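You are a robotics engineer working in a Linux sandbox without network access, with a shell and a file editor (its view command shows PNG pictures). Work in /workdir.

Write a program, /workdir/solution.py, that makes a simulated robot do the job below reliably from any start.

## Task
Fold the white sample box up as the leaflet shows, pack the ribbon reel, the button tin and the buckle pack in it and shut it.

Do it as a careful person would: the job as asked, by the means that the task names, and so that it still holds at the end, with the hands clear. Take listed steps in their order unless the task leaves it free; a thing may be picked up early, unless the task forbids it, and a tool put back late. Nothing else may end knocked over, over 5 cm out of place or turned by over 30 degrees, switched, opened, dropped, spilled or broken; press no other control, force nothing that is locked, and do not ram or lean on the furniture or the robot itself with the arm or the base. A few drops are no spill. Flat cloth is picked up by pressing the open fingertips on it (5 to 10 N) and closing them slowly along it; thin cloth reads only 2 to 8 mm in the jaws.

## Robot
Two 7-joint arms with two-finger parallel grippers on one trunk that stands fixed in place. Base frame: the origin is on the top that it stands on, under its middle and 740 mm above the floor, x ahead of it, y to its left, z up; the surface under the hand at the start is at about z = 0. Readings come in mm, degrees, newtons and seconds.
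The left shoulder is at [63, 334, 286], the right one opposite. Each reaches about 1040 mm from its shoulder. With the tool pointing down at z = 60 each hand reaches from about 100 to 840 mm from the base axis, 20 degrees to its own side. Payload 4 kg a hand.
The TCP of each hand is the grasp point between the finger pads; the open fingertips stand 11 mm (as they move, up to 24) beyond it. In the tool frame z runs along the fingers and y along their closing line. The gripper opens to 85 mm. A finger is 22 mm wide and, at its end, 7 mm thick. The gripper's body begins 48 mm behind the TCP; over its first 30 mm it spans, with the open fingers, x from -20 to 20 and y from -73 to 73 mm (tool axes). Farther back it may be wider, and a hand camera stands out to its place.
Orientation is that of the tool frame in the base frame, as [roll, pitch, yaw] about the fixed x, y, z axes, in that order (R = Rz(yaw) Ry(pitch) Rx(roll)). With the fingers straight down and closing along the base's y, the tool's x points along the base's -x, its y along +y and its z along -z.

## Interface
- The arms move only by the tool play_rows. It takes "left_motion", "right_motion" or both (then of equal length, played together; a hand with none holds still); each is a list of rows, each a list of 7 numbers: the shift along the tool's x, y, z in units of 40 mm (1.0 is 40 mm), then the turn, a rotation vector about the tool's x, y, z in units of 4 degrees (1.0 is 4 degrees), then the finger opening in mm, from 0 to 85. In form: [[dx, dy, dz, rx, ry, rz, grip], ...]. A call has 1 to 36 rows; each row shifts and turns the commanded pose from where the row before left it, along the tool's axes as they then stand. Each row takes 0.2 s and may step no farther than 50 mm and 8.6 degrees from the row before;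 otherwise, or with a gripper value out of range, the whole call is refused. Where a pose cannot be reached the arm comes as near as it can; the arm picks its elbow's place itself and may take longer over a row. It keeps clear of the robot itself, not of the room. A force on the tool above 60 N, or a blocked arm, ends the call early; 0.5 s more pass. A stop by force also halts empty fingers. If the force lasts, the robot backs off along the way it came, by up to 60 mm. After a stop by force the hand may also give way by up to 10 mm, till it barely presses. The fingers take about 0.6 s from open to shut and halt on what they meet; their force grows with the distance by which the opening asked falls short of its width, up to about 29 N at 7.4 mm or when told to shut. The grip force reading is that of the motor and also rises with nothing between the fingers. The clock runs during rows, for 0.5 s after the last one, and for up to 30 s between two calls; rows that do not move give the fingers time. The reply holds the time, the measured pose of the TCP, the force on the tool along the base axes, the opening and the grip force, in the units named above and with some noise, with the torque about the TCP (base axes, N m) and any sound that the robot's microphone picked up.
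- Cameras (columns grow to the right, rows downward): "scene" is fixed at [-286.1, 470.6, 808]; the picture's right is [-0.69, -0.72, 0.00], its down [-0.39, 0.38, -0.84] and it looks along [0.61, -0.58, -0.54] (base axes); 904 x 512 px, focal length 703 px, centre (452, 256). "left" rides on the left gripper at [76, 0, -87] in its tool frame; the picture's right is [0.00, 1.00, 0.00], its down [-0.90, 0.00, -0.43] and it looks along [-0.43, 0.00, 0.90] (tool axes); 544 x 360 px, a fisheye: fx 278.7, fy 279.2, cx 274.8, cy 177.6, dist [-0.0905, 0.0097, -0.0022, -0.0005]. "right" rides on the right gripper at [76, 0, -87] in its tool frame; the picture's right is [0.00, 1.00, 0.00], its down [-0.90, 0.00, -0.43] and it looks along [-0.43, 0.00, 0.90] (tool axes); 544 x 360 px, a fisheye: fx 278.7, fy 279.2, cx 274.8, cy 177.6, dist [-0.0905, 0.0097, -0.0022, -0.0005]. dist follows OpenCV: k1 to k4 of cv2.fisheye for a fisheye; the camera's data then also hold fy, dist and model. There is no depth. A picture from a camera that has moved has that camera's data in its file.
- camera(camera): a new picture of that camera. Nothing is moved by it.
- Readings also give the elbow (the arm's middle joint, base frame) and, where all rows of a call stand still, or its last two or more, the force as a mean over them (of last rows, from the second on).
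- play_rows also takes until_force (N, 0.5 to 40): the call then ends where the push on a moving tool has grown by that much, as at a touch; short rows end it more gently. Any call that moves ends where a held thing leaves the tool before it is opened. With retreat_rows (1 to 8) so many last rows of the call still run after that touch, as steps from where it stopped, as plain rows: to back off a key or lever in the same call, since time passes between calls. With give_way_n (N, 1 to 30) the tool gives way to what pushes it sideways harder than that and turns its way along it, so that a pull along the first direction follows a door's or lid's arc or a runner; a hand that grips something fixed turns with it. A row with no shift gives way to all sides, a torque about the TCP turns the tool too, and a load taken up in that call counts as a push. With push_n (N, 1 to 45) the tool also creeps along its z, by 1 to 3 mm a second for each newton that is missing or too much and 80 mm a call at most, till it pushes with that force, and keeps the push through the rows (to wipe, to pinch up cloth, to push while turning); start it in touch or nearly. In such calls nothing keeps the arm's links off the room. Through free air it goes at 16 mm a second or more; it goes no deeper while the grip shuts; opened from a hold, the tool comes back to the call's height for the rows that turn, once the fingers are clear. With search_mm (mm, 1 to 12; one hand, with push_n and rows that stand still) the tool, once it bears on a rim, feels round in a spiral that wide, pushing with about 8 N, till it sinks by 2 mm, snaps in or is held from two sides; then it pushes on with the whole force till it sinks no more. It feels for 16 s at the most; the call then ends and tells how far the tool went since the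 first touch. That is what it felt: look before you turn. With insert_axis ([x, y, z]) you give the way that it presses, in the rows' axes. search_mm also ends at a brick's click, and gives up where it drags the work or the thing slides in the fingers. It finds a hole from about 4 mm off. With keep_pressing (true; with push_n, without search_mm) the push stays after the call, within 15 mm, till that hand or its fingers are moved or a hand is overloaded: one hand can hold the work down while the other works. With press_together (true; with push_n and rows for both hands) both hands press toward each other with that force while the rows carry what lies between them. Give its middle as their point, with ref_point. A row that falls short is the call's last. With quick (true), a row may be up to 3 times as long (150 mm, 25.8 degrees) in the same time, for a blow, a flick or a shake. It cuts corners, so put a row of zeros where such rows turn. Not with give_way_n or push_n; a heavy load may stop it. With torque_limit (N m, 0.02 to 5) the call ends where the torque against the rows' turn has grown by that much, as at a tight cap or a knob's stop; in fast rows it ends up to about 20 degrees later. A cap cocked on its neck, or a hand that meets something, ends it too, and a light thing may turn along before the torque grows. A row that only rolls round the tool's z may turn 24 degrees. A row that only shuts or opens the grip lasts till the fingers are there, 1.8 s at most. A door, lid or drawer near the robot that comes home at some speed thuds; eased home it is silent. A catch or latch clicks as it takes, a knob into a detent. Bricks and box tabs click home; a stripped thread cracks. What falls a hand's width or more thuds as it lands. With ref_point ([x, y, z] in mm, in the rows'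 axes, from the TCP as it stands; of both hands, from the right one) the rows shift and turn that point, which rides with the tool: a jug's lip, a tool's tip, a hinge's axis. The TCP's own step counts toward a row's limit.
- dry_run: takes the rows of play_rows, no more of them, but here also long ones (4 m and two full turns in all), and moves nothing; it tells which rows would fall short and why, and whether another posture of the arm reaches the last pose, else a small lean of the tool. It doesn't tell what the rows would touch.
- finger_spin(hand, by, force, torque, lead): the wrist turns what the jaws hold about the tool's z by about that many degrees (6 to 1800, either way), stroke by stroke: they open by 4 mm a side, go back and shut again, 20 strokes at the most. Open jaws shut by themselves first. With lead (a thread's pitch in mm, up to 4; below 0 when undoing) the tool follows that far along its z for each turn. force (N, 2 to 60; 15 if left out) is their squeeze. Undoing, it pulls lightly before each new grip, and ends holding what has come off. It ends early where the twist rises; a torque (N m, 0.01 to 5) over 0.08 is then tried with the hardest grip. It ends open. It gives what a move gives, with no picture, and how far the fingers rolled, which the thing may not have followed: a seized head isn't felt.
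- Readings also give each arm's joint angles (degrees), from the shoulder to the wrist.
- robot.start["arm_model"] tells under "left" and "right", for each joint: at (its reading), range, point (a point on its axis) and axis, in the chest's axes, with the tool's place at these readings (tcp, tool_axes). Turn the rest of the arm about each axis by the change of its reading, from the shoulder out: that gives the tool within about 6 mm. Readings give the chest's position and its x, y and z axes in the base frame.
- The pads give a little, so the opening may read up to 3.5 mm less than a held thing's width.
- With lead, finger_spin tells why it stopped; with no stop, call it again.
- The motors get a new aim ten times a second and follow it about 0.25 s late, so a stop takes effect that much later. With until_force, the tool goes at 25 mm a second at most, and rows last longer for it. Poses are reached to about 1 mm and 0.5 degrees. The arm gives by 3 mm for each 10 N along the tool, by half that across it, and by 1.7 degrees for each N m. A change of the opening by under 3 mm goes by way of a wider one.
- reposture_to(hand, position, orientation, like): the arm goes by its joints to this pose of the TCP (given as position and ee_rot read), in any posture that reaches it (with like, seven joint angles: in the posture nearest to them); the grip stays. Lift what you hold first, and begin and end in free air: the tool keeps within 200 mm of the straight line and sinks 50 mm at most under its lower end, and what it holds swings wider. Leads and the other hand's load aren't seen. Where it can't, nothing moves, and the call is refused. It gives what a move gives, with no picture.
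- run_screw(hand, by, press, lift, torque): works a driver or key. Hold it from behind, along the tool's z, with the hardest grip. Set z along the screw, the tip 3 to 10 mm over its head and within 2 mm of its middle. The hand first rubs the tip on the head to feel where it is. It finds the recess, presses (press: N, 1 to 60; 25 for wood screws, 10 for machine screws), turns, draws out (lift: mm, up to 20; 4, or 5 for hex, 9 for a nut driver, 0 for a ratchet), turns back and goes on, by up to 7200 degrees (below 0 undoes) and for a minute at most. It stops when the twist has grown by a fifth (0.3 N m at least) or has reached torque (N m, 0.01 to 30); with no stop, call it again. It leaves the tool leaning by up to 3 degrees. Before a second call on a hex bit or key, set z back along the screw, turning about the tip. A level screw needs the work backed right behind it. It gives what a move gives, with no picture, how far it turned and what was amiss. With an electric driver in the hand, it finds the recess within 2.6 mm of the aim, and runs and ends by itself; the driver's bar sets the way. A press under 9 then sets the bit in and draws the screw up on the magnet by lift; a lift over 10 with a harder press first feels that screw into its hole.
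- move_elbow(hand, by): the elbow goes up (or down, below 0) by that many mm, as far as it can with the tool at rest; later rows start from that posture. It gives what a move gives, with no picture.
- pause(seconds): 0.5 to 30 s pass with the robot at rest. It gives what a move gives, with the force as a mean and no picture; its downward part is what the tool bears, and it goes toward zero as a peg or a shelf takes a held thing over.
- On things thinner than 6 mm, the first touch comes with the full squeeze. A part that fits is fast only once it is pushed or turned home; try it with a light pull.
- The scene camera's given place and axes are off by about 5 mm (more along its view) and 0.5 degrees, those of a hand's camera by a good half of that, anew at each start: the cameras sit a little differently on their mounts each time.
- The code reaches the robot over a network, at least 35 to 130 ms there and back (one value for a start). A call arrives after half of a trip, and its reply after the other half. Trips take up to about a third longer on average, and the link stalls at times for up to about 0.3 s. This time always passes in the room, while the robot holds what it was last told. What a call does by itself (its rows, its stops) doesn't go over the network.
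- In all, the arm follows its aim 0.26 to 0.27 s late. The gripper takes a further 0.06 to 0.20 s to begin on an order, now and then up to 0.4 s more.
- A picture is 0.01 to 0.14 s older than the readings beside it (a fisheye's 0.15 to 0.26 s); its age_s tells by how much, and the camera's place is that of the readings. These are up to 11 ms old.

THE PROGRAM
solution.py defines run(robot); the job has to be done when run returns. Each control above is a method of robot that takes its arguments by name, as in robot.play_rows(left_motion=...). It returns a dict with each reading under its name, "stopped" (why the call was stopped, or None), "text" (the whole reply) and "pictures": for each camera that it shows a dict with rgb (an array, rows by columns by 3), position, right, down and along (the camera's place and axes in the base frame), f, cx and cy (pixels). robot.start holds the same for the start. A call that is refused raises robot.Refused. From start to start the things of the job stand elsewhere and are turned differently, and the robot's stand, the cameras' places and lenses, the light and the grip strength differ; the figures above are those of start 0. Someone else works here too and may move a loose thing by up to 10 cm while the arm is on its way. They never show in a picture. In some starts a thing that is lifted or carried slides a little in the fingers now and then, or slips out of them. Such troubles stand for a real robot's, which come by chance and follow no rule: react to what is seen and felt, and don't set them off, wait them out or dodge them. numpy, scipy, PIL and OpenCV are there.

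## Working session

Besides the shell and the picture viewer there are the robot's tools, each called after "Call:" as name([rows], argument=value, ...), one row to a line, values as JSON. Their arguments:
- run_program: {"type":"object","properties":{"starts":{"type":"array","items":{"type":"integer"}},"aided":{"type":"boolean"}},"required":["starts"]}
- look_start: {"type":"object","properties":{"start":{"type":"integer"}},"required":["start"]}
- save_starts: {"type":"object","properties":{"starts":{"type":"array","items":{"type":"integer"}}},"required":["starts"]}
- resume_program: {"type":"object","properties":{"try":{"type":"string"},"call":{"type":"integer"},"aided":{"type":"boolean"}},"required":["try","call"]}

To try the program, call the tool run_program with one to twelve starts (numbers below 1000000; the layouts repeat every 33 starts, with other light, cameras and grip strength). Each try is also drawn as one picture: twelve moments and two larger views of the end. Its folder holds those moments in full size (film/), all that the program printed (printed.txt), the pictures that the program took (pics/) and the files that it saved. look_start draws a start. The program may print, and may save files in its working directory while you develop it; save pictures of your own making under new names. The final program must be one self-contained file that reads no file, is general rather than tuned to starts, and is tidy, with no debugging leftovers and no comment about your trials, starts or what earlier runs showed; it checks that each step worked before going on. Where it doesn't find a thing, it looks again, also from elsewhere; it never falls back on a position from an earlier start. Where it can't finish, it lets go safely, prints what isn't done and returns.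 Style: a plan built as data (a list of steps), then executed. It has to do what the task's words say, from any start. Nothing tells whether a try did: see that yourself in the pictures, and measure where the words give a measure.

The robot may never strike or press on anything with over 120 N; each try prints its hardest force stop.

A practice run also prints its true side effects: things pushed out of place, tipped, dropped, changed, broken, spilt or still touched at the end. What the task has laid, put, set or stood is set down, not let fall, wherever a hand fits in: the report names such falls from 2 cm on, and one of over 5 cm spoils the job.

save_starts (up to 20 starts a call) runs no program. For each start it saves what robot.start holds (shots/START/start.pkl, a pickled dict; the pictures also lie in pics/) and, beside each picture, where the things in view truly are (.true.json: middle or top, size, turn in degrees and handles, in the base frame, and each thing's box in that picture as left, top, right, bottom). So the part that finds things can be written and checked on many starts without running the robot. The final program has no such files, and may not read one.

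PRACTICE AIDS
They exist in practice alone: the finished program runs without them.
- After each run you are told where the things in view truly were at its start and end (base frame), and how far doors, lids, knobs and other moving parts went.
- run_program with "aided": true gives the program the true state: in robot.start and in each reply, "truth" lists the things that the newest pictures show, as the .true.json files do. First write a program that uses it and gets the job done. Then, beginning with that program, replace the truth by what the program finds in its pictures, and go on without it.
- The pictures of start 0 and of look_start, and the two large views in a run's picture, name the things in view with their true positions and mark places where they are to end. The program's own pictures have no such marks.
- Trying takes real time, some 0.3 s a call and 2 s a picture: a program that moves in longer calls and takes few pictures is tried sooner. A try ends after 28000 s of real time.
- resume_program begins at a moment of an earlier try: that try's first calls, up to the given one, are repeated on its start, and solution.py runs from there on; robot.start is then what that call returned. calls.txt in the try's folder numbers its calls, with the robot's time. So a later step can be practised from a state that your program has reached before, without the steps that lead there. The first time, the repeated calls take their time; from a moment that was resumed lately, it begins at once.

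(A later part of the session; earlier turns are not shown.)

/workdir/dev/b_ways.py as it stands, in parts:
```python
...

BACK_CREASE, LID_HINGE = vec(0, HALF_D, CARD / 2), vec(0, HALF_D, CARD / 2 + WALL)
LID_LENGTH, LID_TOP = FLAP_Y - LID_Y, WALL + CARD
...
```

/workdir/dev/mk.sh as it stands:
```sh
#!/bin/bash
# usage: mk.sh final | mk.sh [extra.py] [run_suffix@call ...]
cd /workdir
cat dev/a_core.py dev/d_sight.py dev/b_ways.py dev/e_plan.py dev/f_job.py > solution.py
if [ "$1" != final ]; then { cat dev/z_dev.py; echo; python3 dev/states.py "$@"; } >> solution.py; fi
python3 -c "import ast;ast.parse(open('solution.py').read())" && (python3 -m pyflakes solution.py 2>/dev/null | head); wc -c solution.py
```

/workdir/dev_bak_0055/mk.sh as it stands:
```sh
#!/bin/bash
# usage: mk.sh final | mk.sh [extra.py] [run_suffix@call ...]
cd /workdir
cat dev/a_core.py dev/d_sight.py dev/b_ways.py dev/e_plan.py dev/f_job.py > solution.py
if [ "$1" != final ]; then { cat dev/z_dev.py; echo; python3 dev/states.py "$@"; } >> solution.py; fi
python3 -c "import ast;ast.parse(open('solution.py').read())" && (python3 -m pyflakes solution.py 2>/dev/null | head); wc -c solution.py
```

View /workdir/tmp/leaf.png

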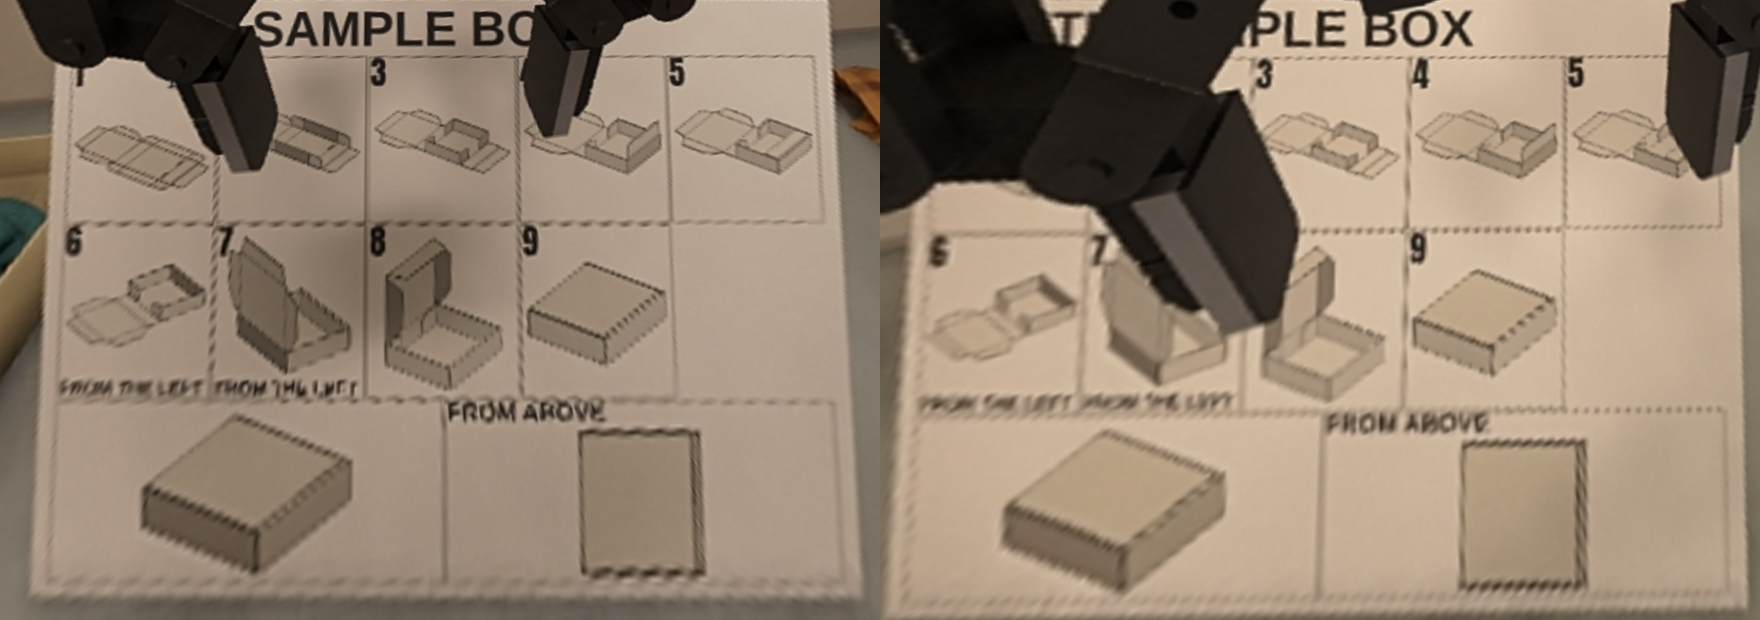

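```bash
cd /workdir; sed -i 's/^BACK_CREASE, LID_HINGE = vec(0, HALF_D, CARD \/ 2), vec(0, HALF_D, CARD \/ 2 + WALL)/BACK_CREASE = vec(0, HALF_D, CARD \/ 2)/' dev/b_ways.py; dev/mk.sh final; python3 tmp/lint.py; cp solution.py tmp/final_101.py; cp dev/b_ways.py dev_bak_0055/; cat dev/b_ways.py
```

```text
105298 solution.py
unused local match {'score'}
attrs only stored set() longest line 142 lines 2128


# ---------------------------------------------------------------- ways to do a stroke

class Way:
    """One way to do a stroke: named runs of poses (p, R, gap) in the box frame, and what speaks against it."""

    def __init__(self, cost, hands=HANDS, pick=None, **runs):
        self.cost, self.hands, self.pick, self.runs = cost, hands, pick, runs
        poses = [pose for run in runs.values() for pose in run[:-1:3] + run[-1:]]
        self.start = poses[0]
        self.P, self.R, gaps = (np.array(column) for column in zip(*poses))
        self.centres = hand_centres(self.P, self.R, gaps)


class Finger:
    """The part of a hand that pushes toward a side: the pad of one finger, or the narrow side of the shut fingers."""

    def __init__(self, toward, roll, back=0, gap=0, side=0, foremost=False):
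        self.gap = float(gap)
        self.R = turn(toward * side) @ turn(np.cross(toward, Z) * back) @ downward(bearing(toward) + roll)
        ahead = toward @ self.R
        if roll % 180:
            edge = [(x, (1 if foremost else -1) * np.sign(ahead[1]) * gap / 2, tip_length(gap)) for x in (-11, 11)]
        else:
            edge = [(11 * np.sign(ahead[0]), y, tip_length(gap)) for y in (-7, 7)]
        edge = np.array(edge) @ self.R.T
        self.reach = edge.mean(0)
        self.reach[2] = edge[:, 2].min()

    def at(self, point):
        return point - self.reach, self.R, self.gap


def clear_of(ways, card, margin=4, skip=0):
    """The ways whose hand, but for its first balls, keeps off these points."""
    tree = cKDTree(card)
    return [w for w in ways if (tree.query(w.centres[:, skip:])[0] - HAND_RADII[skip:]).min() > margin]


def swung(outward, angle):
    return cos(angle) * outward + sin(angle) * Z


def on_panel(crease, outward, angle, radius):
    """A point on the back of a panel that is bent up by angle."""
    return crease + radius * swung(outward, angle) + CARD / 2 * swung(outward, angle - 90)


def hold_ways(points, leans=(0, 12, 24, 36)):
    """Ways to press on the card with the shut fingers."""
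    ways = []
    for lean in leans:
        for toward in np.arange(0, 360, 30) if lean else [0]:
            for roll in np.arange(0, 360, 45):
                R = downward(toward + roll, lean * heading(toward))
                back = lowest_tip(R, 0) * Z - R[:, 2] * vec(24, 24, 0)
                ways += [Way(lean / 20, down=[(p + back - h * R[:, 2], R, 0.0) for h in (40, 0)]) for p in points]
    return ways


def lift_runs(finger, crease, outward, width, arc):
    """Down beside a flat panel's edge, against it, and up with it; arc lists angles and how far to press in at each."""
    foot = crease * vec(1, 1, 0) + width * outward
    return dict(near=[finger.at(foot + 12 * outward + 25 * Z), finger.at(foot + 7 * outward + 4 * Z)],
                lift=[finger.at(crease + (width - by) * swung(outward, a) - CARD / 2 * Z) for a, by in [(0, 0), *arc]])


def fold_ways(name, places, up_to):
    """Ways to lift a flat panel by its edge, to get under it where it has sprung back to, and to bend it over."""
    _, middle, outward, outline = PANELS[name]
    width = ((outline - middle[:2]) @ outward[:2]).max()
    ways = []
    for shift, roll in product(places, (90, -90)):
        crease = middle + CARD / 2 * Z + shift * np.cross(Z, outward)
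        wide, narrow = Finger(-outward, roll, 4.5, 60), Finger(-outward, roll, 10, 36)
        off, *beside = [wide.at(crease + (width + by) * swung(outward, a)) for a, by in ((52, 14), (28, 10), (2, 8))]
        under = [wide.at(crease + (width * cos(a) - 1) * outward + max(width * sin(a) - 15, 1.5) * Z) for a in (22, 33, 46, 60, 80)]
        over = [narrow.at(on_panel(crease, outward, a, width - 11)) for a in np.r_[95:up_to - 4:10, up_to]]
        away = over[-2::-2] + [(over[0][0] + 30 * Z + 10 * outward, *over[0][1:])]
        ways.append(Way(0, **lift_runs(wide, crease, outward, width, [(13, 0.7), (26, 1.3), (39, 2), (52, 2)]),
                        off=[off], beside=beside, under=under, over=over, away=away))
    return ways


def ear_ways(name, up_to):
    """Ways to sweep an ear of a standing side round to the inside."""
    side, _, end, _ = PANELS[name]
    outward = PANELS[side][2]
    hinge = (HALF_W - 0.7) * outward + EAR_Y * end
    angles = np.r_[-60:148:15, up_to, 123, 98, 80, 65]
    heights = np.r_[np.interp(angles[:-4], (0, 60, 110, 148), (12, 14, 28, 17)), 12, 10, 8, 7]
    ways = []
    for yaw in np.arange(0, 360, 45):
        R = downward(yaw)
        corners = np.array([(x, y, 0) for x in (-11, 11) for y in (-9, 9)]) @ R.T
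        sweep = []
        for a, height, radius in zip(angles, heights, np.interp(angles, (60, 105), (45, 38))):
            lengthwise, ahead = cos(a) * end - sin(a) * outward, -cos(a) * outward - sin(a) * end
            point = hinge + radius * lengthwise - (CARD / 2 + (corners @ ahead).max()) * ahead
            sweep.append((point + (height + 24) * Z, R, 0.0))
        near = [(sweep[0][0] + 8 * outward - 10 * end + h * Z, R, 0.0) for h in (50, 0)]
        ways.append(Way(0, near=near, sweep=sweep[:-4], away=sweep[-4:] + [(sweep[-1][0] + 60 * Z, R, 0.0)]))
    return ways


def front_run(x, roll, points, foremost=True):
    """Poses in which a pad is at points (y, z, lean back, gap) before or behind the front wall."""
    return [Finger(Y, roll, back, gap, foremost=foremost).at(vec(x, y, z)) for y, z, back, gap in points]


def curl_ways():
    """Ways to lift the front wall by its far edge, to stand it up against the ears and to bend its top over them.
    The finger bears close to the top crease, so that this one gives before the inner one does."""
    ways = []
    for x, roll in product((0, -20, 20), (90, -90)):
        def run(back, gap, *points):
            return front_run(x, roll, [(y, z, back, gap) for y, z in points], False)
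        ways.append(Way(
            abs(x) / 20, above=run(4.5, 60, (-209, 100)),
            **lift_runs(Finger(Y, roll, 4.5, 60), vec(x, -HALF_D, CARD / 2), -Y, -HALF_D - INNER_END,
                        [(6, 0.6), (12, 1.2), (19, 1.9), (25, 2.5), (31, 3), (37, 3.5), (44, 2), (50, 0)]),
            down=run(4.5, 60, (-184, 57), (-209, 46), (-209, 130)),
            curl=run(10, 0, (-225, 100), (-215, 6), (-194, 6), (-188, 23), (-179, 40), (-167, 56), (-154, 68), (-138, 73),
                     (-118, 74), (-100, 73), (-86, 72), (-77, 68), (-71, 62), (-67, 55), (-67, 48)),
            away=run(10, 0, (-67, 62), (-74, 93), (-108, 115), (-150, 130))))
    return ways


def lock_ways():
    """Ways to roll the inner wall down between the fingers, to pinch it home by its very edge and to press its
    tabs in.  The runs that lead to the pinch start from a wall that is curled, that has sprung open again, or that stands."""
    ways = []
    for x, roll in product((0, -20, 20), (90, -90)):
        def run(*points, foremost=True):
            return front_run(x, roll, points, foremost)
        ways.append(Way(
            abs(x) / 20,
            curled=run((-150, 115, 10, 50), (-135, 80, 10, 50), (-112, 84, 12, 50), (-94, 87, 15, 50), (-72, 86, 20, 50),
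                       (-58, 78, 20, 50), (-49, 68, 20, 50), (-45, 56, 20, 50), (-46, 46, 18, 46), (-49, 36, 14, 42),
                       (-51, 24, 9, 39)),
            sprung=run((-140, 90, 25, 46), (-128, 40, 25, 46), (-108, 44, 25, 46), (-90, 46, 22, 46), (-88, 44, 8, 42),
                       (-88, 32, 0, 36), (-88, 20, 0, 36), foremost=False),
            standing=run((-53, 80, 0, 36), (-53, 20, 0, 36)),
            down=run((-53, 13, 4, 36), (-53, 2, 2, 36)),
            pinch=run(*[(gap - 89.5, 3, 2, gap) for gap in (30, 24, 18, 12)], (-84, 3, 2, 0)),
            top=[front_run(at, roll, [(-79, 64, 0, 0)])[0] for at in (x, -45, 45)]))
    return ways


BACK_CREASE = vec(0, HALF_D, CARD / 2)
LID_LENGTH, LID_TOP = FLAP_Y - LID_Y, WALL + CARD


def swing_ways():
    """Ways to take the lid by its flap and to swing it up.  The pull keeps the lid's own crease straight, and
    the hand tilts along so that the flap keeps its bend."""
    ways = []
    for x, yaw, side, most in product((0, -40, 40), (0, 180), (0, -20, 20), (42, 32, 22)):
        def arc(angles, gap, by=np.zeros(3)):
            tilts = turn(np.outer(np.minimum(angles, most), X))
            return [(BACK_CREASE + x * X + (WALL + LID_LENGTH + 1.5) * swung(Y, a) + by + 16 * tilt[:, 2] - 24 * R[:, 2], R, float(gap))
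                    for a, tilt, R in zip(angles, tilts, tilts @ downward(yaw, side * X))]
        ways.append(Way(abs(side) / 20 + (42 - most) / 7, near=arc([0], 60, vec(0, 5, 130)) + arc([0], 60, 5 * Y), grip=arc([0], 0),
                        swing=arc(np.linspace(7, 66, 10), 0), away=arc((55, 45), 0) + arc([45] * 5, 60) + arc([45], 60, 50 * Z)))
    return ways


def push_ways(shutting):
    """Ways to get behind the open lid and to stand the back wall up, then to leave again or to push the lid over.
    That wall has to stand before the lid bends, so the hand leans back, raises the lid clear of its own body and
    goes round the hinge.  It eases off before it goes up to the lid again, or its friction would lift the box."""
    ways = []
    for x, side, lean in product((0, -45, 45), (0, -15, 15, -30, 30), (40, 30)):
        def finger(angle):
            return Finger(-Y, 180, np.interp(angle, (10, 50, 100, 140), (10, lean, lean, 22)), side=side)

        def behind(angle, by=-2 * Y):
            end = BACK_CREASE + x * X + (WALL + LID_LENGTH + CARD / 2) * swung(Y, angle)
            return finger(angle).at(end + 25 * unit(finger(angle).R[:, 2] * vec(0, 1, 1)) + by)

        def on_lid(*points, share=1.0):
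            return [finger(a).at(on_panel(BACK_CREASE + x * X + WALL * swung(Y, min(share * a, 90)), Y, a, r)) for a, r in points]

        def on_wall(*points):
            return [finger(90).at(on_panel(BACK_CREASE + x * X, Y, a, r)) for a, r in points]
        level, first = 90 - lean, 18 if shutting else 10
        lift = [behind(a) for a in np.linspace(first, level - 3, 6)] + on_lid((level + 10, 138), (level + 21, 125), share=0.75)
        under = on_lid((level + 29, 70), (level + 29, 25), share=0.9) + on_wall((48, 64), (32, 56), (32, 42))
        up = on_wall((50, 42), (70, 42), (90, 42))
        runs = dict(near=[behind(first, vec(0, 25, h)) for h in (110, 0)], lift=lift, under=under, up=up)
        if shutting:
            runs.update(over=on_wall((68, 42), (68, 75)) + on_lid((92, 25), (100, 35), (110, 42), (120, 48), (130, 55), (138, 62), (145, 68)),
                        lower=on_lid((152, 70)), tuck=on_lid((158, 70), (163, 70), (168, 70)),
                        home=on_lid((174, 70), (180, 70)), front=on_lid((180, 130)))
        else:
            runs.update(away=(lift + under + up)[-2:0:-1] + runs["near"][::-1])
        ways.append(Way((abs(side) + 40 - lean) / 20, **runs))
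    return ways


def guide_ways():
    """Ways to hold the box by the top of its front wall, and then to set the fingers' side just beyond that
    wall's inner edge, where it leads the flap in as a shoehorn would."""
    ways = []
    for x, (roll, back), side in product((0, -35, 35), ((180, 25), (180, 35), (0, 35)), (0, -20, 20)):
        def edge(*points):
            return [Finger(Y, roll, lean, side=side).at(vec(x, y, z)) for y, z, lean in points]
        R = Finger(Y, roll, back, side=side).R
        hold = vec(x, -80.5, WALL + CARD / 2 + lowest_tip(R, 0)) - R[:, 2] * vec(24, 24, 0)
        ways.append(Way((back - 25 + abs(side)) / 20 + (roll == 0), down=[(hold - h * R[:, 2], R, 0.0) for h in (40, 0)],
                        ready=[(hold + by, R, 0.0) for by in (vec(0, -2, 14), vec(0, -32, 27))] + edge((-125, 80, 8)),
                        guide=edge((-108, 86, 8), (-92, 80, 8), (-82, 72, 8), (-74, 66, 8), (-66, 64, 8)),
                        yielding=edge((-69, 64, 12), (-72, 64, 16), (-125, 80, 8))))
    return ways


def grip_way(middle, yaw, lean, gap, cost=0.0, **options):
    """Down round a low thing whose underside is at middle; the tool leans about its closing line."""
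    R = downward(yaw, lean * heading(yaw))
    p = middle + 16 * Z
    p = p + R[:, 2] * (middle[2] + 3 + lowest_tip(R, gap - 16) - p[2]) / R[2, 2]
    return Way(cost, down=[(p + 70 * Z, R, float(gap)), (p, R, float(gap))], **options)


def wall_ways(angles):
    """Ways to take the box by a standing wall."""
    ways = []
    for name in ("left side", "right side", "front"):
        _, middle, outward, _ = PANELS[name]
        lengthwise = np.cross(Z, outward)
        for shift, roll, lean in product((0, -45, 45), (0, 180), (0, -25, 25)) if angles.get(name, 0) > 70 else ():
            R = downward(bearing(lengthwise) + roll, lean * lengthwise)
            p = middle - 3.4 * outward * (name == "front") + shift * lengthwise + 28 * Z - 24 * R[:, 2]
            ways.append(Way(abs(lean) / 25 + abs(shift) / 90, down=[(p + 55 * Z, R, 30.0), (p, R, 30.0)]))
    return ways
```

Call:
run_program(starts=[212,213,214,215,216,217,218,219,220,221,237,242], aided=false)

```text
start 212: the program ran to its end; ended at 1345 s after 857 calls; force stops 0; side effects: none; picture: runs/101_start212/film.png
truly, at the start (base frame, mm): white sample box middle [40.0, -162.0, 2.0], turned 5.0 degrees; ribbon reel middle [202.0, -506.0, 19.0], turned 158.0 degrees; white sample box inside top [40.0, -161.0, 3.0], turned 5.0 degrees; button tin middle [170.0, -585.0, 18.0], turned 158.0 degrees; buckle pack middle [133.0, -676.0, 18.0], turned 158.0 degrees; trimmings board middle [166.0, -594.0, 5.0], turned 158.0 degrees; white sample box right side middle [162.0, -151.0, 2.0], turned to 0.0 degrees (shut 90.0, open 0.0); white sample box right back ear middle [152.0, -40.0, 2.0], turned to 0.0 degrees (shut 90.0, open 0.0); white sample box right front ear middle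 [172.0, -264.0, 2.0], turned to -0.0 degrees (shut 90.0, open 0.0); teal t-shirt middle [-278.0, -654.0, 36.0]
truly, at the end (base frame, mm): white sample box inside top [-1.0, 171.0, 3.0], turned -98.0 degrees; white sample box back wall middle [84.0, 159.0, 27.0], turned to 87.7 degrees (shut 90.0, open 0.0); white sample box right lid wing middle [-11.0, 81.0, 29.0], turned to 95.6 degrees (shut 90.0, open 0.0); white sample box lid middle [4.0, 170.0, 49.0], turned to 94.6 degrees (shut 90.0, open 0.0); white sample box right side middle [-17.0, 76.0, 27.0], turned to 89.9 degrees (shut 90.0, open 0.0); white sample box wall top middle [-86.0, 183.0, 53.0], turned to 89.2 degrees (shut 90.0, open 0.0); white sample box inner wall middle [-82.0, 182.0, 28.0], turned to 90.0 degrees (shut 90.0, open 0.0); white sample box left side middle [11.0, 267.0, 27.0], turned to 90.0 degrees (shut 90.0, open 0.0); white sample box front wall middle [-89.0, 183.0, 27.0], turned to 89.4 degrees (shut 90.0, open 0.0); checked neckerchief middle [-292.0, 369.0, 21.0]
truly, parts that move: white sample box right side turns from 90 (shut) to 0 (open) degrees: 0 at the start, 0 to 159.8 on the way, 89.9 at the end; white sample box right back ear turns from 90 (shut) to 0 (open) degrees: 0 at the start, -74.7 to 151.3 on the way, 89.5 at the end; white sample box right front ear turns from 90 (shut) to 0 (open) degrees: -0 at the start, -74.7 to 143 on the way, 89.6 at the end; white sample box inner wall turns from 90 (shut) to 0 (open) degrees: -0 at the start, -1.6 to 109.6 on the way, 90 at the end; white sample box wall top turns from 90 (shut) to 0 (open) degrees: -0 at the start, -0 to 97.1 on the way, 89.2 at the end; white sample box back wall turns from 90 (shut) to 0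 (open) degrees: -0 at the start, -0.5 to 90.5 on the way, 87.7 at the end; white sample box front wall turns from 90 (shut) to 0 (open) degrees: -0 at the start, -0.1 to 91.1 on the way, 89.4 at the end; white sample box left side turns from 90 (shut) to 0 (open) degrees: 0 at the start, 0 to 159.8 on the way, 90 at the end
The box is folded, packed and shut.

start 213: the program ran to its end; ended at 773 s after 525 calls; force stops 0; side effects: none; picture: runs/101_start213/film.png
truly, at the start (base frame, mm): white sample box middle [342.0, 368.0, 2.0], turned 135.0 degrees; ribbon reel middle [604.0, 579.0, 19.0], turned 21.0 degrees; white sample box inside top [341.0, 367.0, 3.0], turned 135.0 degrees; button tin middle [574.0, 658.0, 18.0], turned 21.0 degrees; buckle pack middle [539.0, 750.0, 18.0], turned 21.0 degrees; sample box leaflet middle [543.0, 127.0, 133.0], turned -119.0 degrees; white sample box right front ear middle [336.0, 534.0, 2.0], turned to -0.0 degrees (shut 90.0, open 0.0); white sample box left lid wing middle [263.0, 132.0, 2.0], turned to 0.0 degrees (shut 90.0, open 0.0); white sample box front wall middle [422.0, 447.0, 2.0], turned to -0.0 degrees (shut 90.0, open 0.0); white sample box wall top middle [442.0, 468.0, 2.0], turned to -0.0 degrees (shut 90.0, open 0.0); white sample box right side middle [256.0, 455.0, 2.0], turned to 0.0 degrees (shut 90.0, open 0.0); white sample box inner wall middle [462.0, 488.0, 2.0], turned to -0.0 degrees (shut 90.0, open 0.0); white sample box left back ear middle [348.0, 203.0, 2.0], turned to 0.0 degrees (shut 90.0, open 0.0); white sample box left front ear middle [508.0, 361.0, 2.0], turned to -0.0 degrees (shut 90.0, open 0.0); white sample box right back ear middle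 [177.0, 376.0, 2.0], turned to 0.0 degrees (shut 90.0, open 0.0); white sample box back wall middle [262.0, 289.0, 2.0], turned to -0.0 degrees (shut 90.0, open 0.0)
truly, at the end (base frame, mm): white sample box middle [301.0, 269.0, 2.0], turned -26.0 degrees; white sample box lid middle [305.0, 276.0, 49.0], turned to 94.6 degrees (shut 90.0, open 0.0); white sample box back wall middle [340.0, 348.0, 27.0], turned to 87.7 degrees (shut 90.0, open 0.0); white sample box left lid wing middle [223.0, 313.0, 29.0], turned to 96.8 degrees (shut 90.0, open 0.0); white sample box wall top middle [265.0, 194.0, 52.0], turned to 92.6 degrees (shut 90.0, open 0.0); white sample box left side middle [215.0, 312.0, 27.0], turned to 90.0 degrees (shut 90.0, open 0.0); white sample box right side middle [388.0, 227.0, 27.0], turned to 90.5 degrees (shut 90.0, open 0.0); white sample box front wall middle [264.0, 191.0, 27.0], turned to 89.5 degrees (shut 90.0, open 0.0); white sample box lid flap middle [269.0, 202.0, 25.0], turned to 85.1 degrees (shut 90.0, open 0.0); white sample box inner wall middle [267.0, 198.0, 27.0], turned to 86.6 degrees (shut 90.0, open 0.0); sample box leaflet middle [543.0, 127.0, 133.0], turned -119.0 degrees
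truly, parts that move: white sample box right front ear turns from 90 (shut) to 0 (open) degrees: -0 at the start, -74.6 to 142.7 on the way, 89.6 at the end; white sample box left lid wing turns from 90 (shut) to 0 (open) degrees: 0 at the start, 0 to 166.4 on the way, 96.8 at the end; white sample box front wall turns from 90 (shut) to 0 (open) degrees: -0 at the start, -0.1 to 93.1 on the way, 89.5 at the end; white sample box wall top turns from 90 (shut) to 0 (open) degrees: -0 at the start, -0 to 96.9 on the way, 92.6 at the end; white sample box right side turns from 90 (shut) to 0 (open) degrees: 0 at the start, 0 to 159.8 on the way, 90.5 at the end; white sample box inner wall turns from 90 (shut) to 0 (open) degrees: -0 at the start, -1.6 to 108.3 on the way, 86.6 at the end; white sample box left back ear turns from 90 (shut) to 0 (open) degrees: 0 at the start, -76.1 to 151.8 on the way, 89.5 at the end; white sample box left front ear turns from 90 (shut) to 0 (open) degrees: -0 at the start, -76.1 to 143 on the way, 89.6 at the end
The box is folded, packed and shut.

start 214: the program ran to its end; ended at 949 s after 658 calls; force stops 0; side effects: none; picture: runs/101_start214/film.png
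truly, at the start (base frame, mm): white sample box middle [106.0, 165.0, 2.0], turned -10.0 degrees; ribbon reel middle [234.0, -118.0, 19.0], turned 99.0 degrees; white sample box inside top [107.0, 167.0, 3.0], turned -10.0 degrees; button tin middle [150.0, -132.0, 18.0], turned 99.0 degrees; buckle pack middle [53.0, -147.0, 18.0], turned 99.0 degrees; white sample box right lid wing middle [255.0, 365.0, 2.0], turned to 0.0 degrees (shut 90.0, open 0.0); white sample box right front ear middle [207.0, 34.0, 2.0], turned to -0.0 degrees (shut 90.0, open 0.0); white sample box right back ear middle [246.0, 254.0, 2.0], turned to 0.0 degrees (shut 90.0, open 0.0); trimmings board middle [140.0, -133.0, 5.0], turned 99.0 degrees; white sample box right side middle [227.0, 144.0, 2.0], turned to 0.0 degrees (shut 90.0, open 0.0); white sample box lid middle [144.0, 381.0, 2.0], turned to 0.0 degrees (shut 90.0, open 0.0)
truly, at the end (base frame, mm): white sample box middle [267.0, 122.0, 2.0], turned -2.0 degrees; white sample box inside top [267.0, 124.0, 3.0], turned -2.0 degrees; white sample box wall top middle [264.0, 39.0, 52.0], turned to 92.7 degrees (shut 90.0, open 0.0); white sample box right lid wing middle [357.0, 123.0, 29.0], turned to 97.0 degrees (shut 90.0, open 0.0); white sample box right side middle [363.0, 119.0, 27.0], turned to 90.3 degrees (shut 90.0, open 0.0); white sample box lid middle [267.0, 129.0, 49.0], turned to 94.6 degrees (shut 90.0, open 0.0); white sample box front wall middle [264.0, 35.0, 27.0], turned to 89.5 degrees (shut 90.0, open 0.0); white sample box inner wall middle [264.0, 42.0, 27.0], turned to 86.5 degrees (shut 90.0, open 0.0); white sample box back wall middle [270.0, 210.0, 27.0], turned to 87.7 degrees (shut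 90.0, open 0.0); white sample box lid flap middle [264.0, 47.0, 25.0], turned to 85.1 degrees (shut 90.0, open 0.0); trimmings board middle [140.0, -133.0, 5.0], turned 99.0 degrees; white sample box left side middle [171.0, 125.0, 27.0], turned to 90.2 degrees (shut 90.0, open 0.0)
truly, parts that move: white sample box right lid wing turns from 90 (shut) to 0 (open) degrees: 0 at the start, 0 to 166.8 on the way, 97 at the end; white sample box right front ear turns from 90 (shut) to 0 (open) degrees: -0 at the start, -74.9 to 143.7 on the way, 89.6 at the end; white sample box right back ear turns from 90 (shut) to 0 (open) degrees: 0 at the start, -74.9 to 154.1 on the way, 89.5 at the end; white sample box right side turns from 90 (shut) to 0 (open) degrees: 0 at the start, 0 to 159.9 on the way, 90.3 at the end; white sample box lid turns from 90 (shut) to 0 (open) degrees: 0 at the start, -0.4 to 94.6 on the way, 94.6 at the end; white sample box front wall turns from 90 (shut) to 0 (open) degrees: -0 at the start, -0.1 to 91.6 on the way, 89.5 at the end; white sample box wall top turns from 90 (shut) to 0 (open) degrees: -0 at the start, -0 to 97 on the way, 92.7 at the end; white sample box inner wall turns from 90 (shut) to 0 (open) degrees: -0 at the start, -1.6 to 108.6 on the way, 86.5 at the end
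The box is folded, packed and shut.

start 215: the program ran to its end; ended at 842 s after 579 calls; force stops 0; side effects: none; picture: runs/101_start215/film.png
truly, at the start (base frame, mm): white sample box middle [267.0, -305.0, 2.0], turned 11.0 degrees; ribbon reel middle [283.0, -792.0, 19.0], turned 32.0 degrees; white sample box inside top [266.0, -304.0, 3.0], turned 11.0 degrees; button tin middle [238.0, -720.0, 18.0], turned 32.0 degrees; buckle pack middle [186.0, -637.0, 18.0], turned 32.0 degrees; white sample box right lid wing middle [335.0, -66.0, 2.0], turned to 0.0 degrees (shut 90.0, open 0.0); white sample box right back ear middle [366.0, -173.0, 2.0], turned to 0.0 degrees (shut 90.0, open 0.0); white sample box lid middle [226.0, -90.0, 2.0], turned to 0.0 degrees (shut 90.0, open 0.0); white sample box lid flap middle [207.0, 11.0, 2.0], turned to 0.0 degrees (shut 90.0, open 0.0); teal t-shirt middle [-128.0, -804.0, 36.0]; sample basket middle [-120.0, -800.0, 30.0], turned 90.0 degrees; trimmings board middle [232.0, -712.0, 5.0], turned 32.0 degrees; white sample box back wall middle [246.0, -195.0, 2.0], turned to -0.0 degrees (shut 90.0, open 0.0); white sample box right side middle [387.0, -283.0, 2.0], turned to 0.0 degrees (shut 90.0, open 0.0); white sample box left lid wing middle [115.0, -107.0, 2.0], turned to 0.0 degrees (shut 90.0, open 0.0); white sample box left back ear middle [126.0, -218.0, 2.0], turned to 0.0 degrees (shut 90.0, open 0.0)
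truly, at the end (base frame, mm): white sample box wall top middle [329.0, -37.0, 52.0], turned to 93.1 degrees (shut 90.0, open 0.0); white sample box front wall middle [330.0, -40.0, 27.0], turned to 89.5 degrees (shut 90.0, open 0.0); white sample box inner wall middle [329.0, -33.0, 27.0], turned to 86.1 degrees (shut 90.0, open 0.0); white sample box lid flap middle [329.0, -29.0, 25.0], turned to 85.1 degrees (shut 90.0, open 0.0); white sample box lid middle [322.0, 53.0, 49.0], turned to 94.6 degrees (shut 90.0, open 0.0); white sample box left side middle [227.0, 39.0, 27.0], turned to 90.3 degrees (shut 90.0, open 0.0); white sample box right lid wing middle [412.0, 58.0, 29.0], turned to 97.5 degrees (shut 90.0, open 0.0); white sample box right side middle [419.0, 54.0, 27.0], turned to 90.3 degrees (shut 90.0, open 0.0); white sample box back wall middle [316.0, 134.0, 27.0], turned to 87.7 degrees (shut 90.0, open 0.0)
truly, parts that move: white sample box right lid wing turns from 90 (shut) to 0 (open) degrees: 0 at the start, 0 to 167.5 on the way, 97.5 at the end; white sample box right back ear turns from 90 (shut) to 0 (open) degrees: 0 at the start, -71.4 to 158.4 on the way, 89.5 at the end; white sample box lid turns from 90 (shut) to 0 (open) degrees: 0 at the start, -1.8 to 94.6 on the way, 94.6 at the end; white sample box lid flap turns from 90 (shut) to 0 (open) degrees: 0 at the start, 0 to 113 on the way, 85.1 at the end; white sample box back wall turns from 90 (shut) to 0 (open) degrees: -0 at the start, -0.7 to 90.5 on the way, 87.7 at the end; white sample box right side turns from 90 (shut) to 0 (open) degrees: 0 at the start, 0 to 158.8 on the way, 90.3 at the end; white sample box left lid wing turns from 90 (shut) to 0 (open) degrees: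 0 at the start, 0 to 167.5 on the way, 97.5 at the end; white sample box left back ear turns from 90 (shut) to 0 (open) degrees: 0 at the start, -71.2 to 153.7 on the way, 89.5 at the end
The box is folded, packed and shut.

start 216: the program ran to its end; ended at 993 s after 684 calls; force stops 0; side effects: none; picture: runs/101_start216/film.png
truly, at the start (base frame, mm): white sample box middle [198.0, -115.0, 2.0], turned -179.0 degrees; ribbon reel middle [88.0, 169.0, 19.0], turned -100.0 degrees; white sample box inside top [198.0, -116.0, 3.0], turned -179.0 degrees; button tin middle [172.0, 155.0, 18.0], turned -100.0 degrees; buckle pack middle [268.0, 138.0, 18.0], turned -100.0 degrees; sample box leaflet middle [472.0, -141.0, 133.0], turned -97.0 degrees; teal t-shirt middle [527.0, 304.0, 36.0]; sample basket middle [520.0, 300.0, 30.0], turned -90.0 degrees; white sample box left side middle [321.0, -112.0, 2.0], turned to 0.0 degrees (shut 90.0, open 0.0); white sample box left back ear middle [323.0, -224.0, 2.0], turned to 0.0 degrees (shut 90.0, open 0.0); white sample box left front ear middle [318.0, 0.0, 2.0], turned to -0.0 degrees (shut 90.0, open 0.0); trimmings board middle [181.0, 153.0, 5.0], turned -100.0 degrees; white sample box left lid wing middle [315.0, -335.0, 2.0], turned to 0.0 degrees (shut 90.0, open 0.0); white sample box inner wall middle [195.0, 55.0, 2.0], turned to -0.0 degrees (shut 90.0, open 0.0); white sample box back wall middle [201.0, -227.0, 2.0], turned to -0.0 degrees (shut 90.0, open 0.0); white sample box wall top middle [195.0, 26.0, 2.0], turned to -0.0 degrees (shut 90.0, open 0.0)
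truly, at the end (base frame, mm): white sample box middle [217.0, -281.0, 2.0], turned -159.0 degrees; white sample box left lid wing middle [302.0, -253.0, 29.0], turned to 95.8 degrees (shut 90.0, open 0.0); white sample box left side middle [307.0, -246.0, 27.0], turned to 89.8 degrees (shut 90.0, open 0.0); white sample box lid middle [219.0, -288.0, 49.0], turned to 94.6 degrees (shut 90.0, open 0.0); white sample box back wall middle [248.0, -363.0, 27.0], turned to 87.7 degrees (shut 90.0, open 0.0); sample box leaflet middle [472.0, -141.0, 133.0], turned -97.0 degrees; white sample box wall top middle [186.0, -203.0, 52.0], turned to 92.8 degrees (shut 90.0, open 0.0); white sample box lid flap middle [189.0, -211.0, 25.0], turned to 85.1 degrees (shut 90.0, open 0.0); white sample box inner wall middle [188.0, -207.0, 27.0], turned to 86.4 degrees (shut 90.0, open 0.0); white sample box front wall middle [185.0, -200.0, 27.0], turned to 89.5 degrees (shut 90.0, open 0.0); white sample box right side middle [127.0, -316.0, 27.0], turned to 90.0 degrees (shut 90.0, open 0.0); trimmings board middle [181.0, 153.0, 5.0], turned -100.0 degrees
truly, parts that move: white sample box left side turns from 90 (shut) to 0 (open) degrees: 0 at the start, 0 to 159.6 on the way, 89.8 at the end; white sample box left back ear turns from 90 (shut) to 0 (open) degrees: 0 at the start, -73.9 to 154.4 on the way, 89.5 at the end; white sample box left front ear turns from 90 (shut) to 0 (open) degrees: -0 at the start, -73.9 to 143.5 on the way, 89.6 at the end; white sample box left lid wing turns from 90 (shut) to 0 (open) degrees: 0 at the start, 0 to 165.1 on the way, 95.8 at the end; white sample box inner wall turns from 90 (shut) to 0 (open) degrees: -0 at the start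, -1.6 to 109.6 on the way, 86.4 at the end; white sample box back wall turns from 90 (shut) to 0 (open) degrees: -0 at the start, -0.3 to 90.5 on the way, 87.7 at the end; white sample box wall top turns from 90 (shut) to 0 (open) degrees: -0 at the start, -0 to 97.6 on the way, 92.8 at the end; white sample box front wall turns from 90 (shut) to 0 (open) degrees: -0 at the start, -0 to 92 on the way, 89.5 at the end
The box is folded, packed and shut.

start 217: the program ran to its end; ended at 869 s after 579 calls; force stops 0; side effects: none; picture: runs/101_start217/film.png
truly, at the start (base frame, mm): white sample box middle [265.0, 145.0, 2.0], turned -5.0 degrees; ribbon reel middle [53.0, -144.0, 19.0], turned -110.0 degrees; white sample box inside top [265.0, 146.0, 3.0], turned -5.0 degrees; button tin middle [133.0, -173.0, 18.0], turned -110.0 degrees; buckle pack middle [226.0, -206.0, 18.0], turned -110.0 degrees; white sample box right side middle [386.0, 134.0, 2.0], turned to -0.0 degrees (shut 90.0, open 0.0); white sample box right front ear middle [376.0, 22.0, 2.0], turned to -0.0 degrees (shut 90.0, open 0.0); white sample box right back ear middle [396.0, 245.0, 2.0], turned to 0.0 degrees (shut 90.0, open 0.0); white sample box front wall middle [254.0, 33.0, 2.0], turned to -0.0 degrees (shut 90.0, open 0.0); white sample box wall top middle [252.0, 4.0, 2.0], turned to -0.0 degrees (shut 90.0, open 0.0); white sample box inner wall middle [249.0, -24.0, 2.0], turned to -0.0 degrees (shut 90.0, open 0.0); white sample box back wall middle [275.0, 257.0, 2.0], turned to -0.0 degrees (shut 90.0, open 0.0); white sample box right lid wing middle [396.0, 356.0, 2.0], turned to 0.0 degrees (shut 90.0, open 0.0); white sample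 box left side middle [143.0, 156.0, 2.0], turned to 0.0 degrees (shut 90.0, open 0.0); white sample box lid middle [285.0, 363.0, 2.0], turned to 0.0 degrees (shut 90.0, open 0.0); white sample box left front ear middle [133.0, 44.0, 2.0], turned to -0.0 degrees (shut 90.0, open 0.0)
truly, at the end (base frame, mm): white sample box wall top middle [309.0, 406.0, 53.0], turned to 90.2 degrees (shut 90.0, open 0.0); white sample box front wall middle [310.0, 409.0, 27.0], turned to 89.4 degrees (shut 90.0, open 0.0); white sample box back wall middle [267.0, 240.0, 27.0], turned to 87.7 degrees (shut 90.0, open 0.0); white sample box inner wall middle [308.0, 402.0, 27.0], turned to 89.0 degrees (shut 90.0, open 0.0); white sample box lid flap middle [307.0, 398.0, 25.0], turned to 85.1 degrees (shut 90.0, open 0.0); white sample box lid middle [287.0, 318.0, 49.0], turned to 94.6 degrees (shut 90.0, open 0.0); white sample box left lid wing middle [375.0, 299.0, 29.0], turned to 96.0 degrees (shut 90.0, open 0.0); white sample box left side middle [382.0, 301.0, 27.0], turned to 90.1 degrees (shut 90.0, open 0.0); white sample box right side middle [195.0, 349.0, 27.0], turned to 90.1 degrees (shut 90.0, open 0.0)
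truly, parts that move: white sample box right side turns from 90 (shut) to 0 (open) degrees: -0 at the start, -0 to 159.6 on the way, 90.1 at the end; white sample box right front ear turns from 90 (shut) to 0 (open) degrees: -0 at the start, -74 to 144.9 on the way, 89.6 at the end; white sample box right back ear turns from 90 (shut) to 0 (open) degrees: 0 at the start, -74 to 151.3 on the way, 89.5 at the end; white sample box front wall turns from 90 (shut) to 0 (open) degrees: -0 at the start, -0.1 to 91.1 on the way, 89.4 at the end; white sample box wall top turns from 90 (shut) to 0 (open) degrees: -0 at the start, -0 to 97.3 on the way, 90.2 at the end; white sample box inner wall turns from 90 (shut) to 0 (open) degrees: -0 at the start, -1.6 to 108.6 on the way, 89 at the end; white sample box back wall turns from 90 (shut) to 0 (open) degrees: -0 at the start, -0.5 to 90.6 on the way, 87.7 at the end; white sample box right lid wing turns from 90 (shut) to 0 (open) degrees: 0 at the start, 0 to 169.1 on the way, 98.2 at the end
The box is folded, packed and shut.

start 218: the program ran to its end; ended at 969 s after 674 calls; force stops 0; side effects: none; picture: runs/101_start218/film.png
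truly, at the start (base frame, mm): white sample box middle [322.0, 443.0, 2.0], turned 119.0 degrees; ribbon reel middle [510.0, 713.0, 19.0], turned -150.0 degrees; white sample box inside top [321.0, 442.0, 3.0], turned 119.0 degrees; button tin middle [552.0, 639.0, 18.0], turned -150.0 degrees; buckle pack middle [600.0, 554.0, 18.0], turned -150.0 degrees; sample box leaflet middle [547.0, 159.0, 133.0], turned -120.0 degrees; white sample box inner wall middle [471.0, 524.0, 2.0], turned to -0.0 degrees (shut 90.0, open 0.0); white sample box wall top middle [447.0, 510.0, 2.0], turned to -0.0 degrees (shut 90.0, open 0.0); white sample box front wall middle [421.0, 496.0, 2.0], turned to -0.0 degrees (shut 90.0, open 0.0); white sample box right front ear middle [363.0, 604.0, 2.0], turned to -0.0 degrees (shut 90.0, open 0.0); trimmings board middle [557.0, 631.0, 5.0], turned -150.0 degrees; white sample box right side middle [264.0, 550.0, 2.0], turned to 0.0 degrees (shut 90.0, open 0.0); white sample box left front ear middle [480.0, 389.0, 2.0], turned to -0.0 degrees (shut 90.0, open 0.0); white sample box left back ear middle [282.0, 282.0, 2.0], turned to 0.0 degrees (shut 90.0, open 0.0); white sample box left side middle [381.0, 335.0, 2.0], turned to 0.0 degrees (shut 90.0, open 0.0); white sample box left lid wing middle [180.0, 238.0, 2.0], turned to 0.0 degrees (shut 90.0, open 0.0)
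truly, at the end (base frame, mm): white sample box inside top [270.0, 253.0, 3.0], turned -28.0 degrees; white sample box wall top middle [231.0, 177.0, 52.0], turned to 92.8 degrees (shut 90.0, open 0.0); white sample box front wall middle [229.0, 174.0, 27.0], turned to 89.5 degrees (shut 90.0, open 0.0); white sample box inner wall middle [232.0, 181.0, 27.0], turned to 86.4 degrees (shut 90.0, open 0.0); white sample box lid flap middle [235.0, 185.0, 25.0], turned to 85.1 degrees (shut 90.0, open 0.0); white sample box lid middle [273.0, 257.0, 49.0], turned to 94.6 degrees (shut 90.0, open 0.0); white sample box right side middle [354.0, 206.0, 27.0], turned to 91.2 degrees (shut 90.0, open 0.0); white sample box left lid wing middle [193.0, 296.0, 30.0], turned to 99.4 degrees (shut 90.0, open 0.0); white sample box left side middle [184.0, 296.0, 27.0], turned to 90.3 degrees (shut 90.0, open 0.0); white sample box back wall middle [310.0, 329.0, 27.0], turned to 87.7 degrees (shut 90.0, open 0.0); sample box leaflet middle [547.0, 159.0, 133.0], turned -120.0 degrees
truly, parts that move: white sample box inner wall turns from 90 (shut) to 0 (open) degrees: -0 at the start, -1.6 to 109.8 on the way, 86.4 at the end; white sample box wall top turns from 90 (shut) to 0 (open) degrees: -0 at the start, -0 to 97.8 on the way, 92.8 at the end; white sample box front wall turns from 90 (shut) to 0 (open) degrees: -0 at the start, -0 to 92.5 on the way, 89.5 at the end; white sample box right front ear turns from 90 (shut) to 0 (open) degrees: -0 at the start, -76.6 to 140 on the way, 89.6 at the end; white sample box right side turns from 90 (shut) to 0 (open) degrees: 0 at the start, 0 to 160.4 on the way, 91.2 at the end; white sample box left front ear turns from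 90 (shut) to 0 (open) degrees: -0 at the start, -71.5 to 144 on the way, 89.6 at the end; white sample box left back ear turns from 90 (shut) to 0 (open) degrees: 0 at the start, -71.4 to 153.6 on the way, 89.5 at the end; white sample box left side turns from 90 (shut) to 0 (open) degrees: 0 at the start, 0 to 158.8 on the way, 90.3 at the end
The box is folded, packed and shut.

start 219: the program ran to its end; ended at 804 s after 550 calls; force stops 0; side effects: none; picture: runs/101_start219/film.png
truly, at the start (base frame, mm): white sample box middle [439.0, -273.0, 2.0], turned 64.0 degrees; ribbon reel middle [765.0, -409.0, 19.0], turned 139.0 degrees; white sample box inside top [438.0, -272.0, 3.0], turned 64.0 degrees; button tin middle [709.0, -473.0, 18.0], turned 139.0 degrees; buckle pack middle [646.0, -548.0, 18.0], turned 139.0 degrees; sample box leaflet middle [265.0, -572.0, 133.0], turned 117.0 degrees; white sample box left side middle [387.0, -383.0, 2.0], turned to 0.0 degrees (shut 90.0, open 0.0); white sample box left front ear middle [488.0, -432.0, 2.0], turned to -0.0 degrees (shut 90.0, open 0.0); white sample box left back ear middle [286.0, -335.0, 2.0], turned to 0.0 degrees (shut 90.0, open 0.0); white sample box right side middle [492.0, -163.0, 2.0], turned to 0.0 degrees (shut 90.0, open 0.0); white sample box front wall middle [541.0, -322.0, 2.0], turned to -0.0 degrees (shut 90.0, open 0.0); white sample box wall top middle [567.0, -334.0, 2.0], turned to -0.0 degrees (shut 90.0, open 0.0); white sample box right back ear middle [391.0, -115.0, 2.0], turned to 0.0 degrees (shut 90.0, open 0.0); white sample box inner wall middle [592.0, -346.0, 2.0], turned to -0.0 degrees (shut 90.0, open 0.0); white sample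 box right front ear middle [593.0, -212.0, 2.0], turned to -0.0 degrees (shut 90.0, open 0.0); white sample box back wall middle [338.0, -225.0, 2.0], turned to -0.0 degrees (shut 90.0, open 0.0)
truly, at the end (base frame, mm): white sample box middle [381.0, -64.0, 2.0], turned -162.0 degrees; white sample box wall top middle [355.0, 16.0, 53.0], turned to 90.9 degrees (shut 90.0, open 0.0); white sample box front wall middle [354.0, 19.0, 27.0], turned to 89.4 degrees (shut 90.0, open 0.0); white sample box inner wall middle [356.0, 12.0, 27.0], turned to 88.3 degrees (shut 90.0, open 0.0); white sample box lid flap middle [357.0, 8.0, 25.0], turned to 85.1 degrees (shut 90.0, open 0.0); white sample box back wall middle [409.0, -147.0, 27.0], turned to 87.7 degrees (shut 90.0, open 0.0); white sample box lid middle [383.0, -70.0, 49.0], turned to 94.6 degrees (shut 90.0, open 0.0); white sample box right side middle [289.0, -94.0, 27.0], turned to 89.9 degrees (shut 90.0, open 0.0); white sample box left lid wing middle [467.0, -40.0, 29.0], turned to 98.1 degrees (shut 90.0, open 0.0); white sample box left side middle [473.0, -33.0, 27.0], turned to 89.8 degrees (shut 90.0, open 0.0); sample box leaflet middle [265.0, -572.0, 133.0], turned 117.0 degrees
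truly, parts that move: white sample box left side turns from 90 (shut) to 0 (open) degrees: 0 at the start, 0 to 160.5 on the way, 89.8 at the end; white sample box left front ear turns from 90 (shut) to 0 (open) degrees: -0 at the start, -76.9 to 145 on the way, 89.6 at the end; white sample box left back ear turns from 90 (shut) to 0 (open) degrees: 0 at the start, -76.8 to 151.7 on the way, 89.5 at the end; white sample box right side turns from 90 (shut) to 0 (open) degrees: 0 at the start, 0 to 160.4 on the way, 89.9 at the end; white sample box front wall turns from 90 (shut) to 0 (open) degrees: -0 at the start, -0 to 90.7 on the way, 89.4 at the end; white sample box wall top turns from 90 (shut) to 0 (open) degrees: -0 at the start, -0 to 97 on the way, 90.9 at the end; white sample box right back ear turns from 90 (shut) to 0 (open) degrees: 0 at the start, -76.6 to 152.4 on the way, 89.5 at the end; white sample box inner wall turns from 90 (shut) to 0 (open) degrees: -0 at the start, -0 to 108.6 on the way, 88.3 at the end
The box is folded, packed and shut.

start 220: the program ran to its end; ended at 962 s after 630 calls; force stops 0; side effects: none; picture: runs/101_start220/film.png
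truly, at the start (base frame, mm): white sample box middle [120.0, 161.0, 2.0], turned 177.0 degrees; ribbon reel middle [213.0, 630.0, 19.0], turned -165.0 degrees; white sample box inside top [120.0, 160.0, 3.0], turned 177.0 degrees; button tin middle [235.0, 548.0, 18.0], turned -165.0 degrees; buckle pack middle [261.0, 453.0, 18.0], turned -165.0 degrees; sample box leaflet middle [502.0, 124.0, 133.0], turned -110.0 degrees; teal t-shirt middle [527.0, 604.0, 36.0]; sample basket middle [520.0, 600.0, 30.0], turned -90.0 degrees; white sample box left back ear middle [235.0, 42.0, 2.0], turned to 0.0 degrees (shut 90.0, open 0.0); white sample box left side middle [242.0, 154.0, 2.0], turned to 0.0 degrees (shut 90.0, open 0.0); white sample box left lid wing middle [218.0, -68.0, 2.0], turned to 0.0 degrees (shut 90.0, open 0.0); white sample box left front ear middle [249.0, 266.0, 2.0], turned to -0.0 degrees (shut 90.0, open 0.0); trimmings board middle [238.0, 538.0, 5.0], turned -165.0 degrees; white sample box back wall middle [113.0, 49.0, 2.0], turned to -0.0 degrees (shut 90.0, open 0.0); white sample box lid middle [107.0, -58.0, 2.0], turned to 0.0 degrees (shut 90.0, open 0.0); white sample box front wall middle [127.0, 273.0, 2.0], turned to -0.0 degrees (shut 90.0, open 0.0)
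truly, at the end (base frame, mm): white sample box middle [227.0, 0.0, 2.0], turned -15.0 degrees; white sample box wall top middle [205.0, -81.0, 53.0], turned to 89.7 degrees (shut 90.0, open 0.0); white sample box front wall middle [205.0, -84.0, 27.0], turned to 89.4 degrees (shut 90.0, open 0.0); white sample box inner wall middle [206.0, -78.0, 27.0], turned to 89.5 degrees (shut 90.0, open 0.0); white sample box lid flap middle [208.0, -73.0, 25.0], turned to 85.1 degrees (shut 90.0, open 0.0); white sample box lid middle [228.0, 6.0, 49.0], turned to 94.6 degrees (shut 90.0, open 0.0); white sample box right lid wing middle [314.0, -19.0, 29.0], turned to 98.2 degrees (shut 90.0, open 0.0); white sample box right side middle [320.0, -25.0, 27.0], turned to 89.9 degrees (shut 90.0, open 0.0); sample box leaflet middle [502.0, 124.0, 133.0], turned -110.0 degrees; white sample box left side middle [133.0, 24.0, 27.0], turned to 89.9 degrees (shut 90.0, open 0.0); white sample box back wall middle [249.0, 84.0, 27.0], turned to 87.7 degrees (shut 90.0, open 0.0)
truly, parts that move: white sample box left back ear turns from 90 (shut) to 0 (open) degrees: 0 at the start, -73.1 to 152.2 on the way, 89.5 at the end; white sample box left side turns from 90 (shut) to 0 (open) degrees: 0 at the start, 0 to 159.3 on the way, 89.9 at the end; white sample box left lid wing turns from 90 (shut) to 0 (open) degrees: 0 at the start, 0 to 169.5 on the way, 97.3 at the end; white sample box left front ear turns from 90 (shut) to 0 (open) degrees: -0 at the start, -73.2 to 145.5 on the way, 89.6 at the end; white sample box back wall turns from 90 (shut) to 0 (open) degrees: -0 at the start, -0.5 to 90.5 on the way, 87.7 at the end; white sample box lid turns from 90 (shut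) to 0 (open) degrees: 0 at the start, -1.5 to 94.6 on the way, 94.6 at the end; white sample box front wall turns from 90 (shut) to 0 (open) degrees: -0 at the start, -0.1 to 91.4 on the way, 89.4 at the end; white sample box wall top turns from 90 (shut) to 0 (open) degrees: -0 at the start, -0 to 96.8 on the way, 89.7 at the end
The box is folded, packed and shut.

start 221: the program ran to its end; ended at 860 s after 577 calls; force stops 0; side effects: none; picture: runs/101_start221/film.png
truly, at the start (base frame, mm): white sample box middle [242.0, 109.0, 2.0], turned 16.0 degrees; ribbon reel middle [250.0, -190.0, 19.0], turned 87.0 degrees; white sample box inside top [242.0, 110.0, 3.0], turned 16.0 degrees; button tin middle [165.0, -185.0, 18.0], turned 87.0 degrees; buckle pack middle [67.0, -179.0, 18.0], turned 87.0 degrees; white sample box right front ear middle [391.0, 35.0, 2.0], turned to -0.0 degrees (shut 90.0, open 0.0); white sample box wall top middle [282.0, -27.0, 2.0], turned to -0.0 degrees (shut 90.0, open 0.0); white sample box front wall middle [274.0, 1.0, 2.0], turned to -0.0 degrees (shut 90.0, open 0.0); white sample box inner wall middle [290.0, -54.0, 2.0], turned to -0.0 degrees (shut 90.0, open 0.0); white sample box right side middle [360.0, 143.0, 2.0], turned to 0.0 degrees (shut 90.0, open 0.0); white sample box left front ear middle [156.0, -33.0, 2.0], turned to -0.0 degrees (shut 90.0, open 0.0); white sample box right back ear middle [328.0, 250.0, 2.0], turned to 0.0 degrees (shut 90.0, open 0.0); white sample box left side middle [125.0, 75.0, 2.0], turned to 0.0 degrees (shut 90.0, open 0.0); white sample box back wall middle [211.0, 217.0, 2.0], turned to -0.0 degrees (shut 90.0, open 0.0); trimmings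 board middle [155.0, -184.0, 5.0], turned 87.0 degrees; white sample box left back ear middle [94.0, 182.0, 2.0], turned to 0.0 degrees (shut 90.0, open 0.0)
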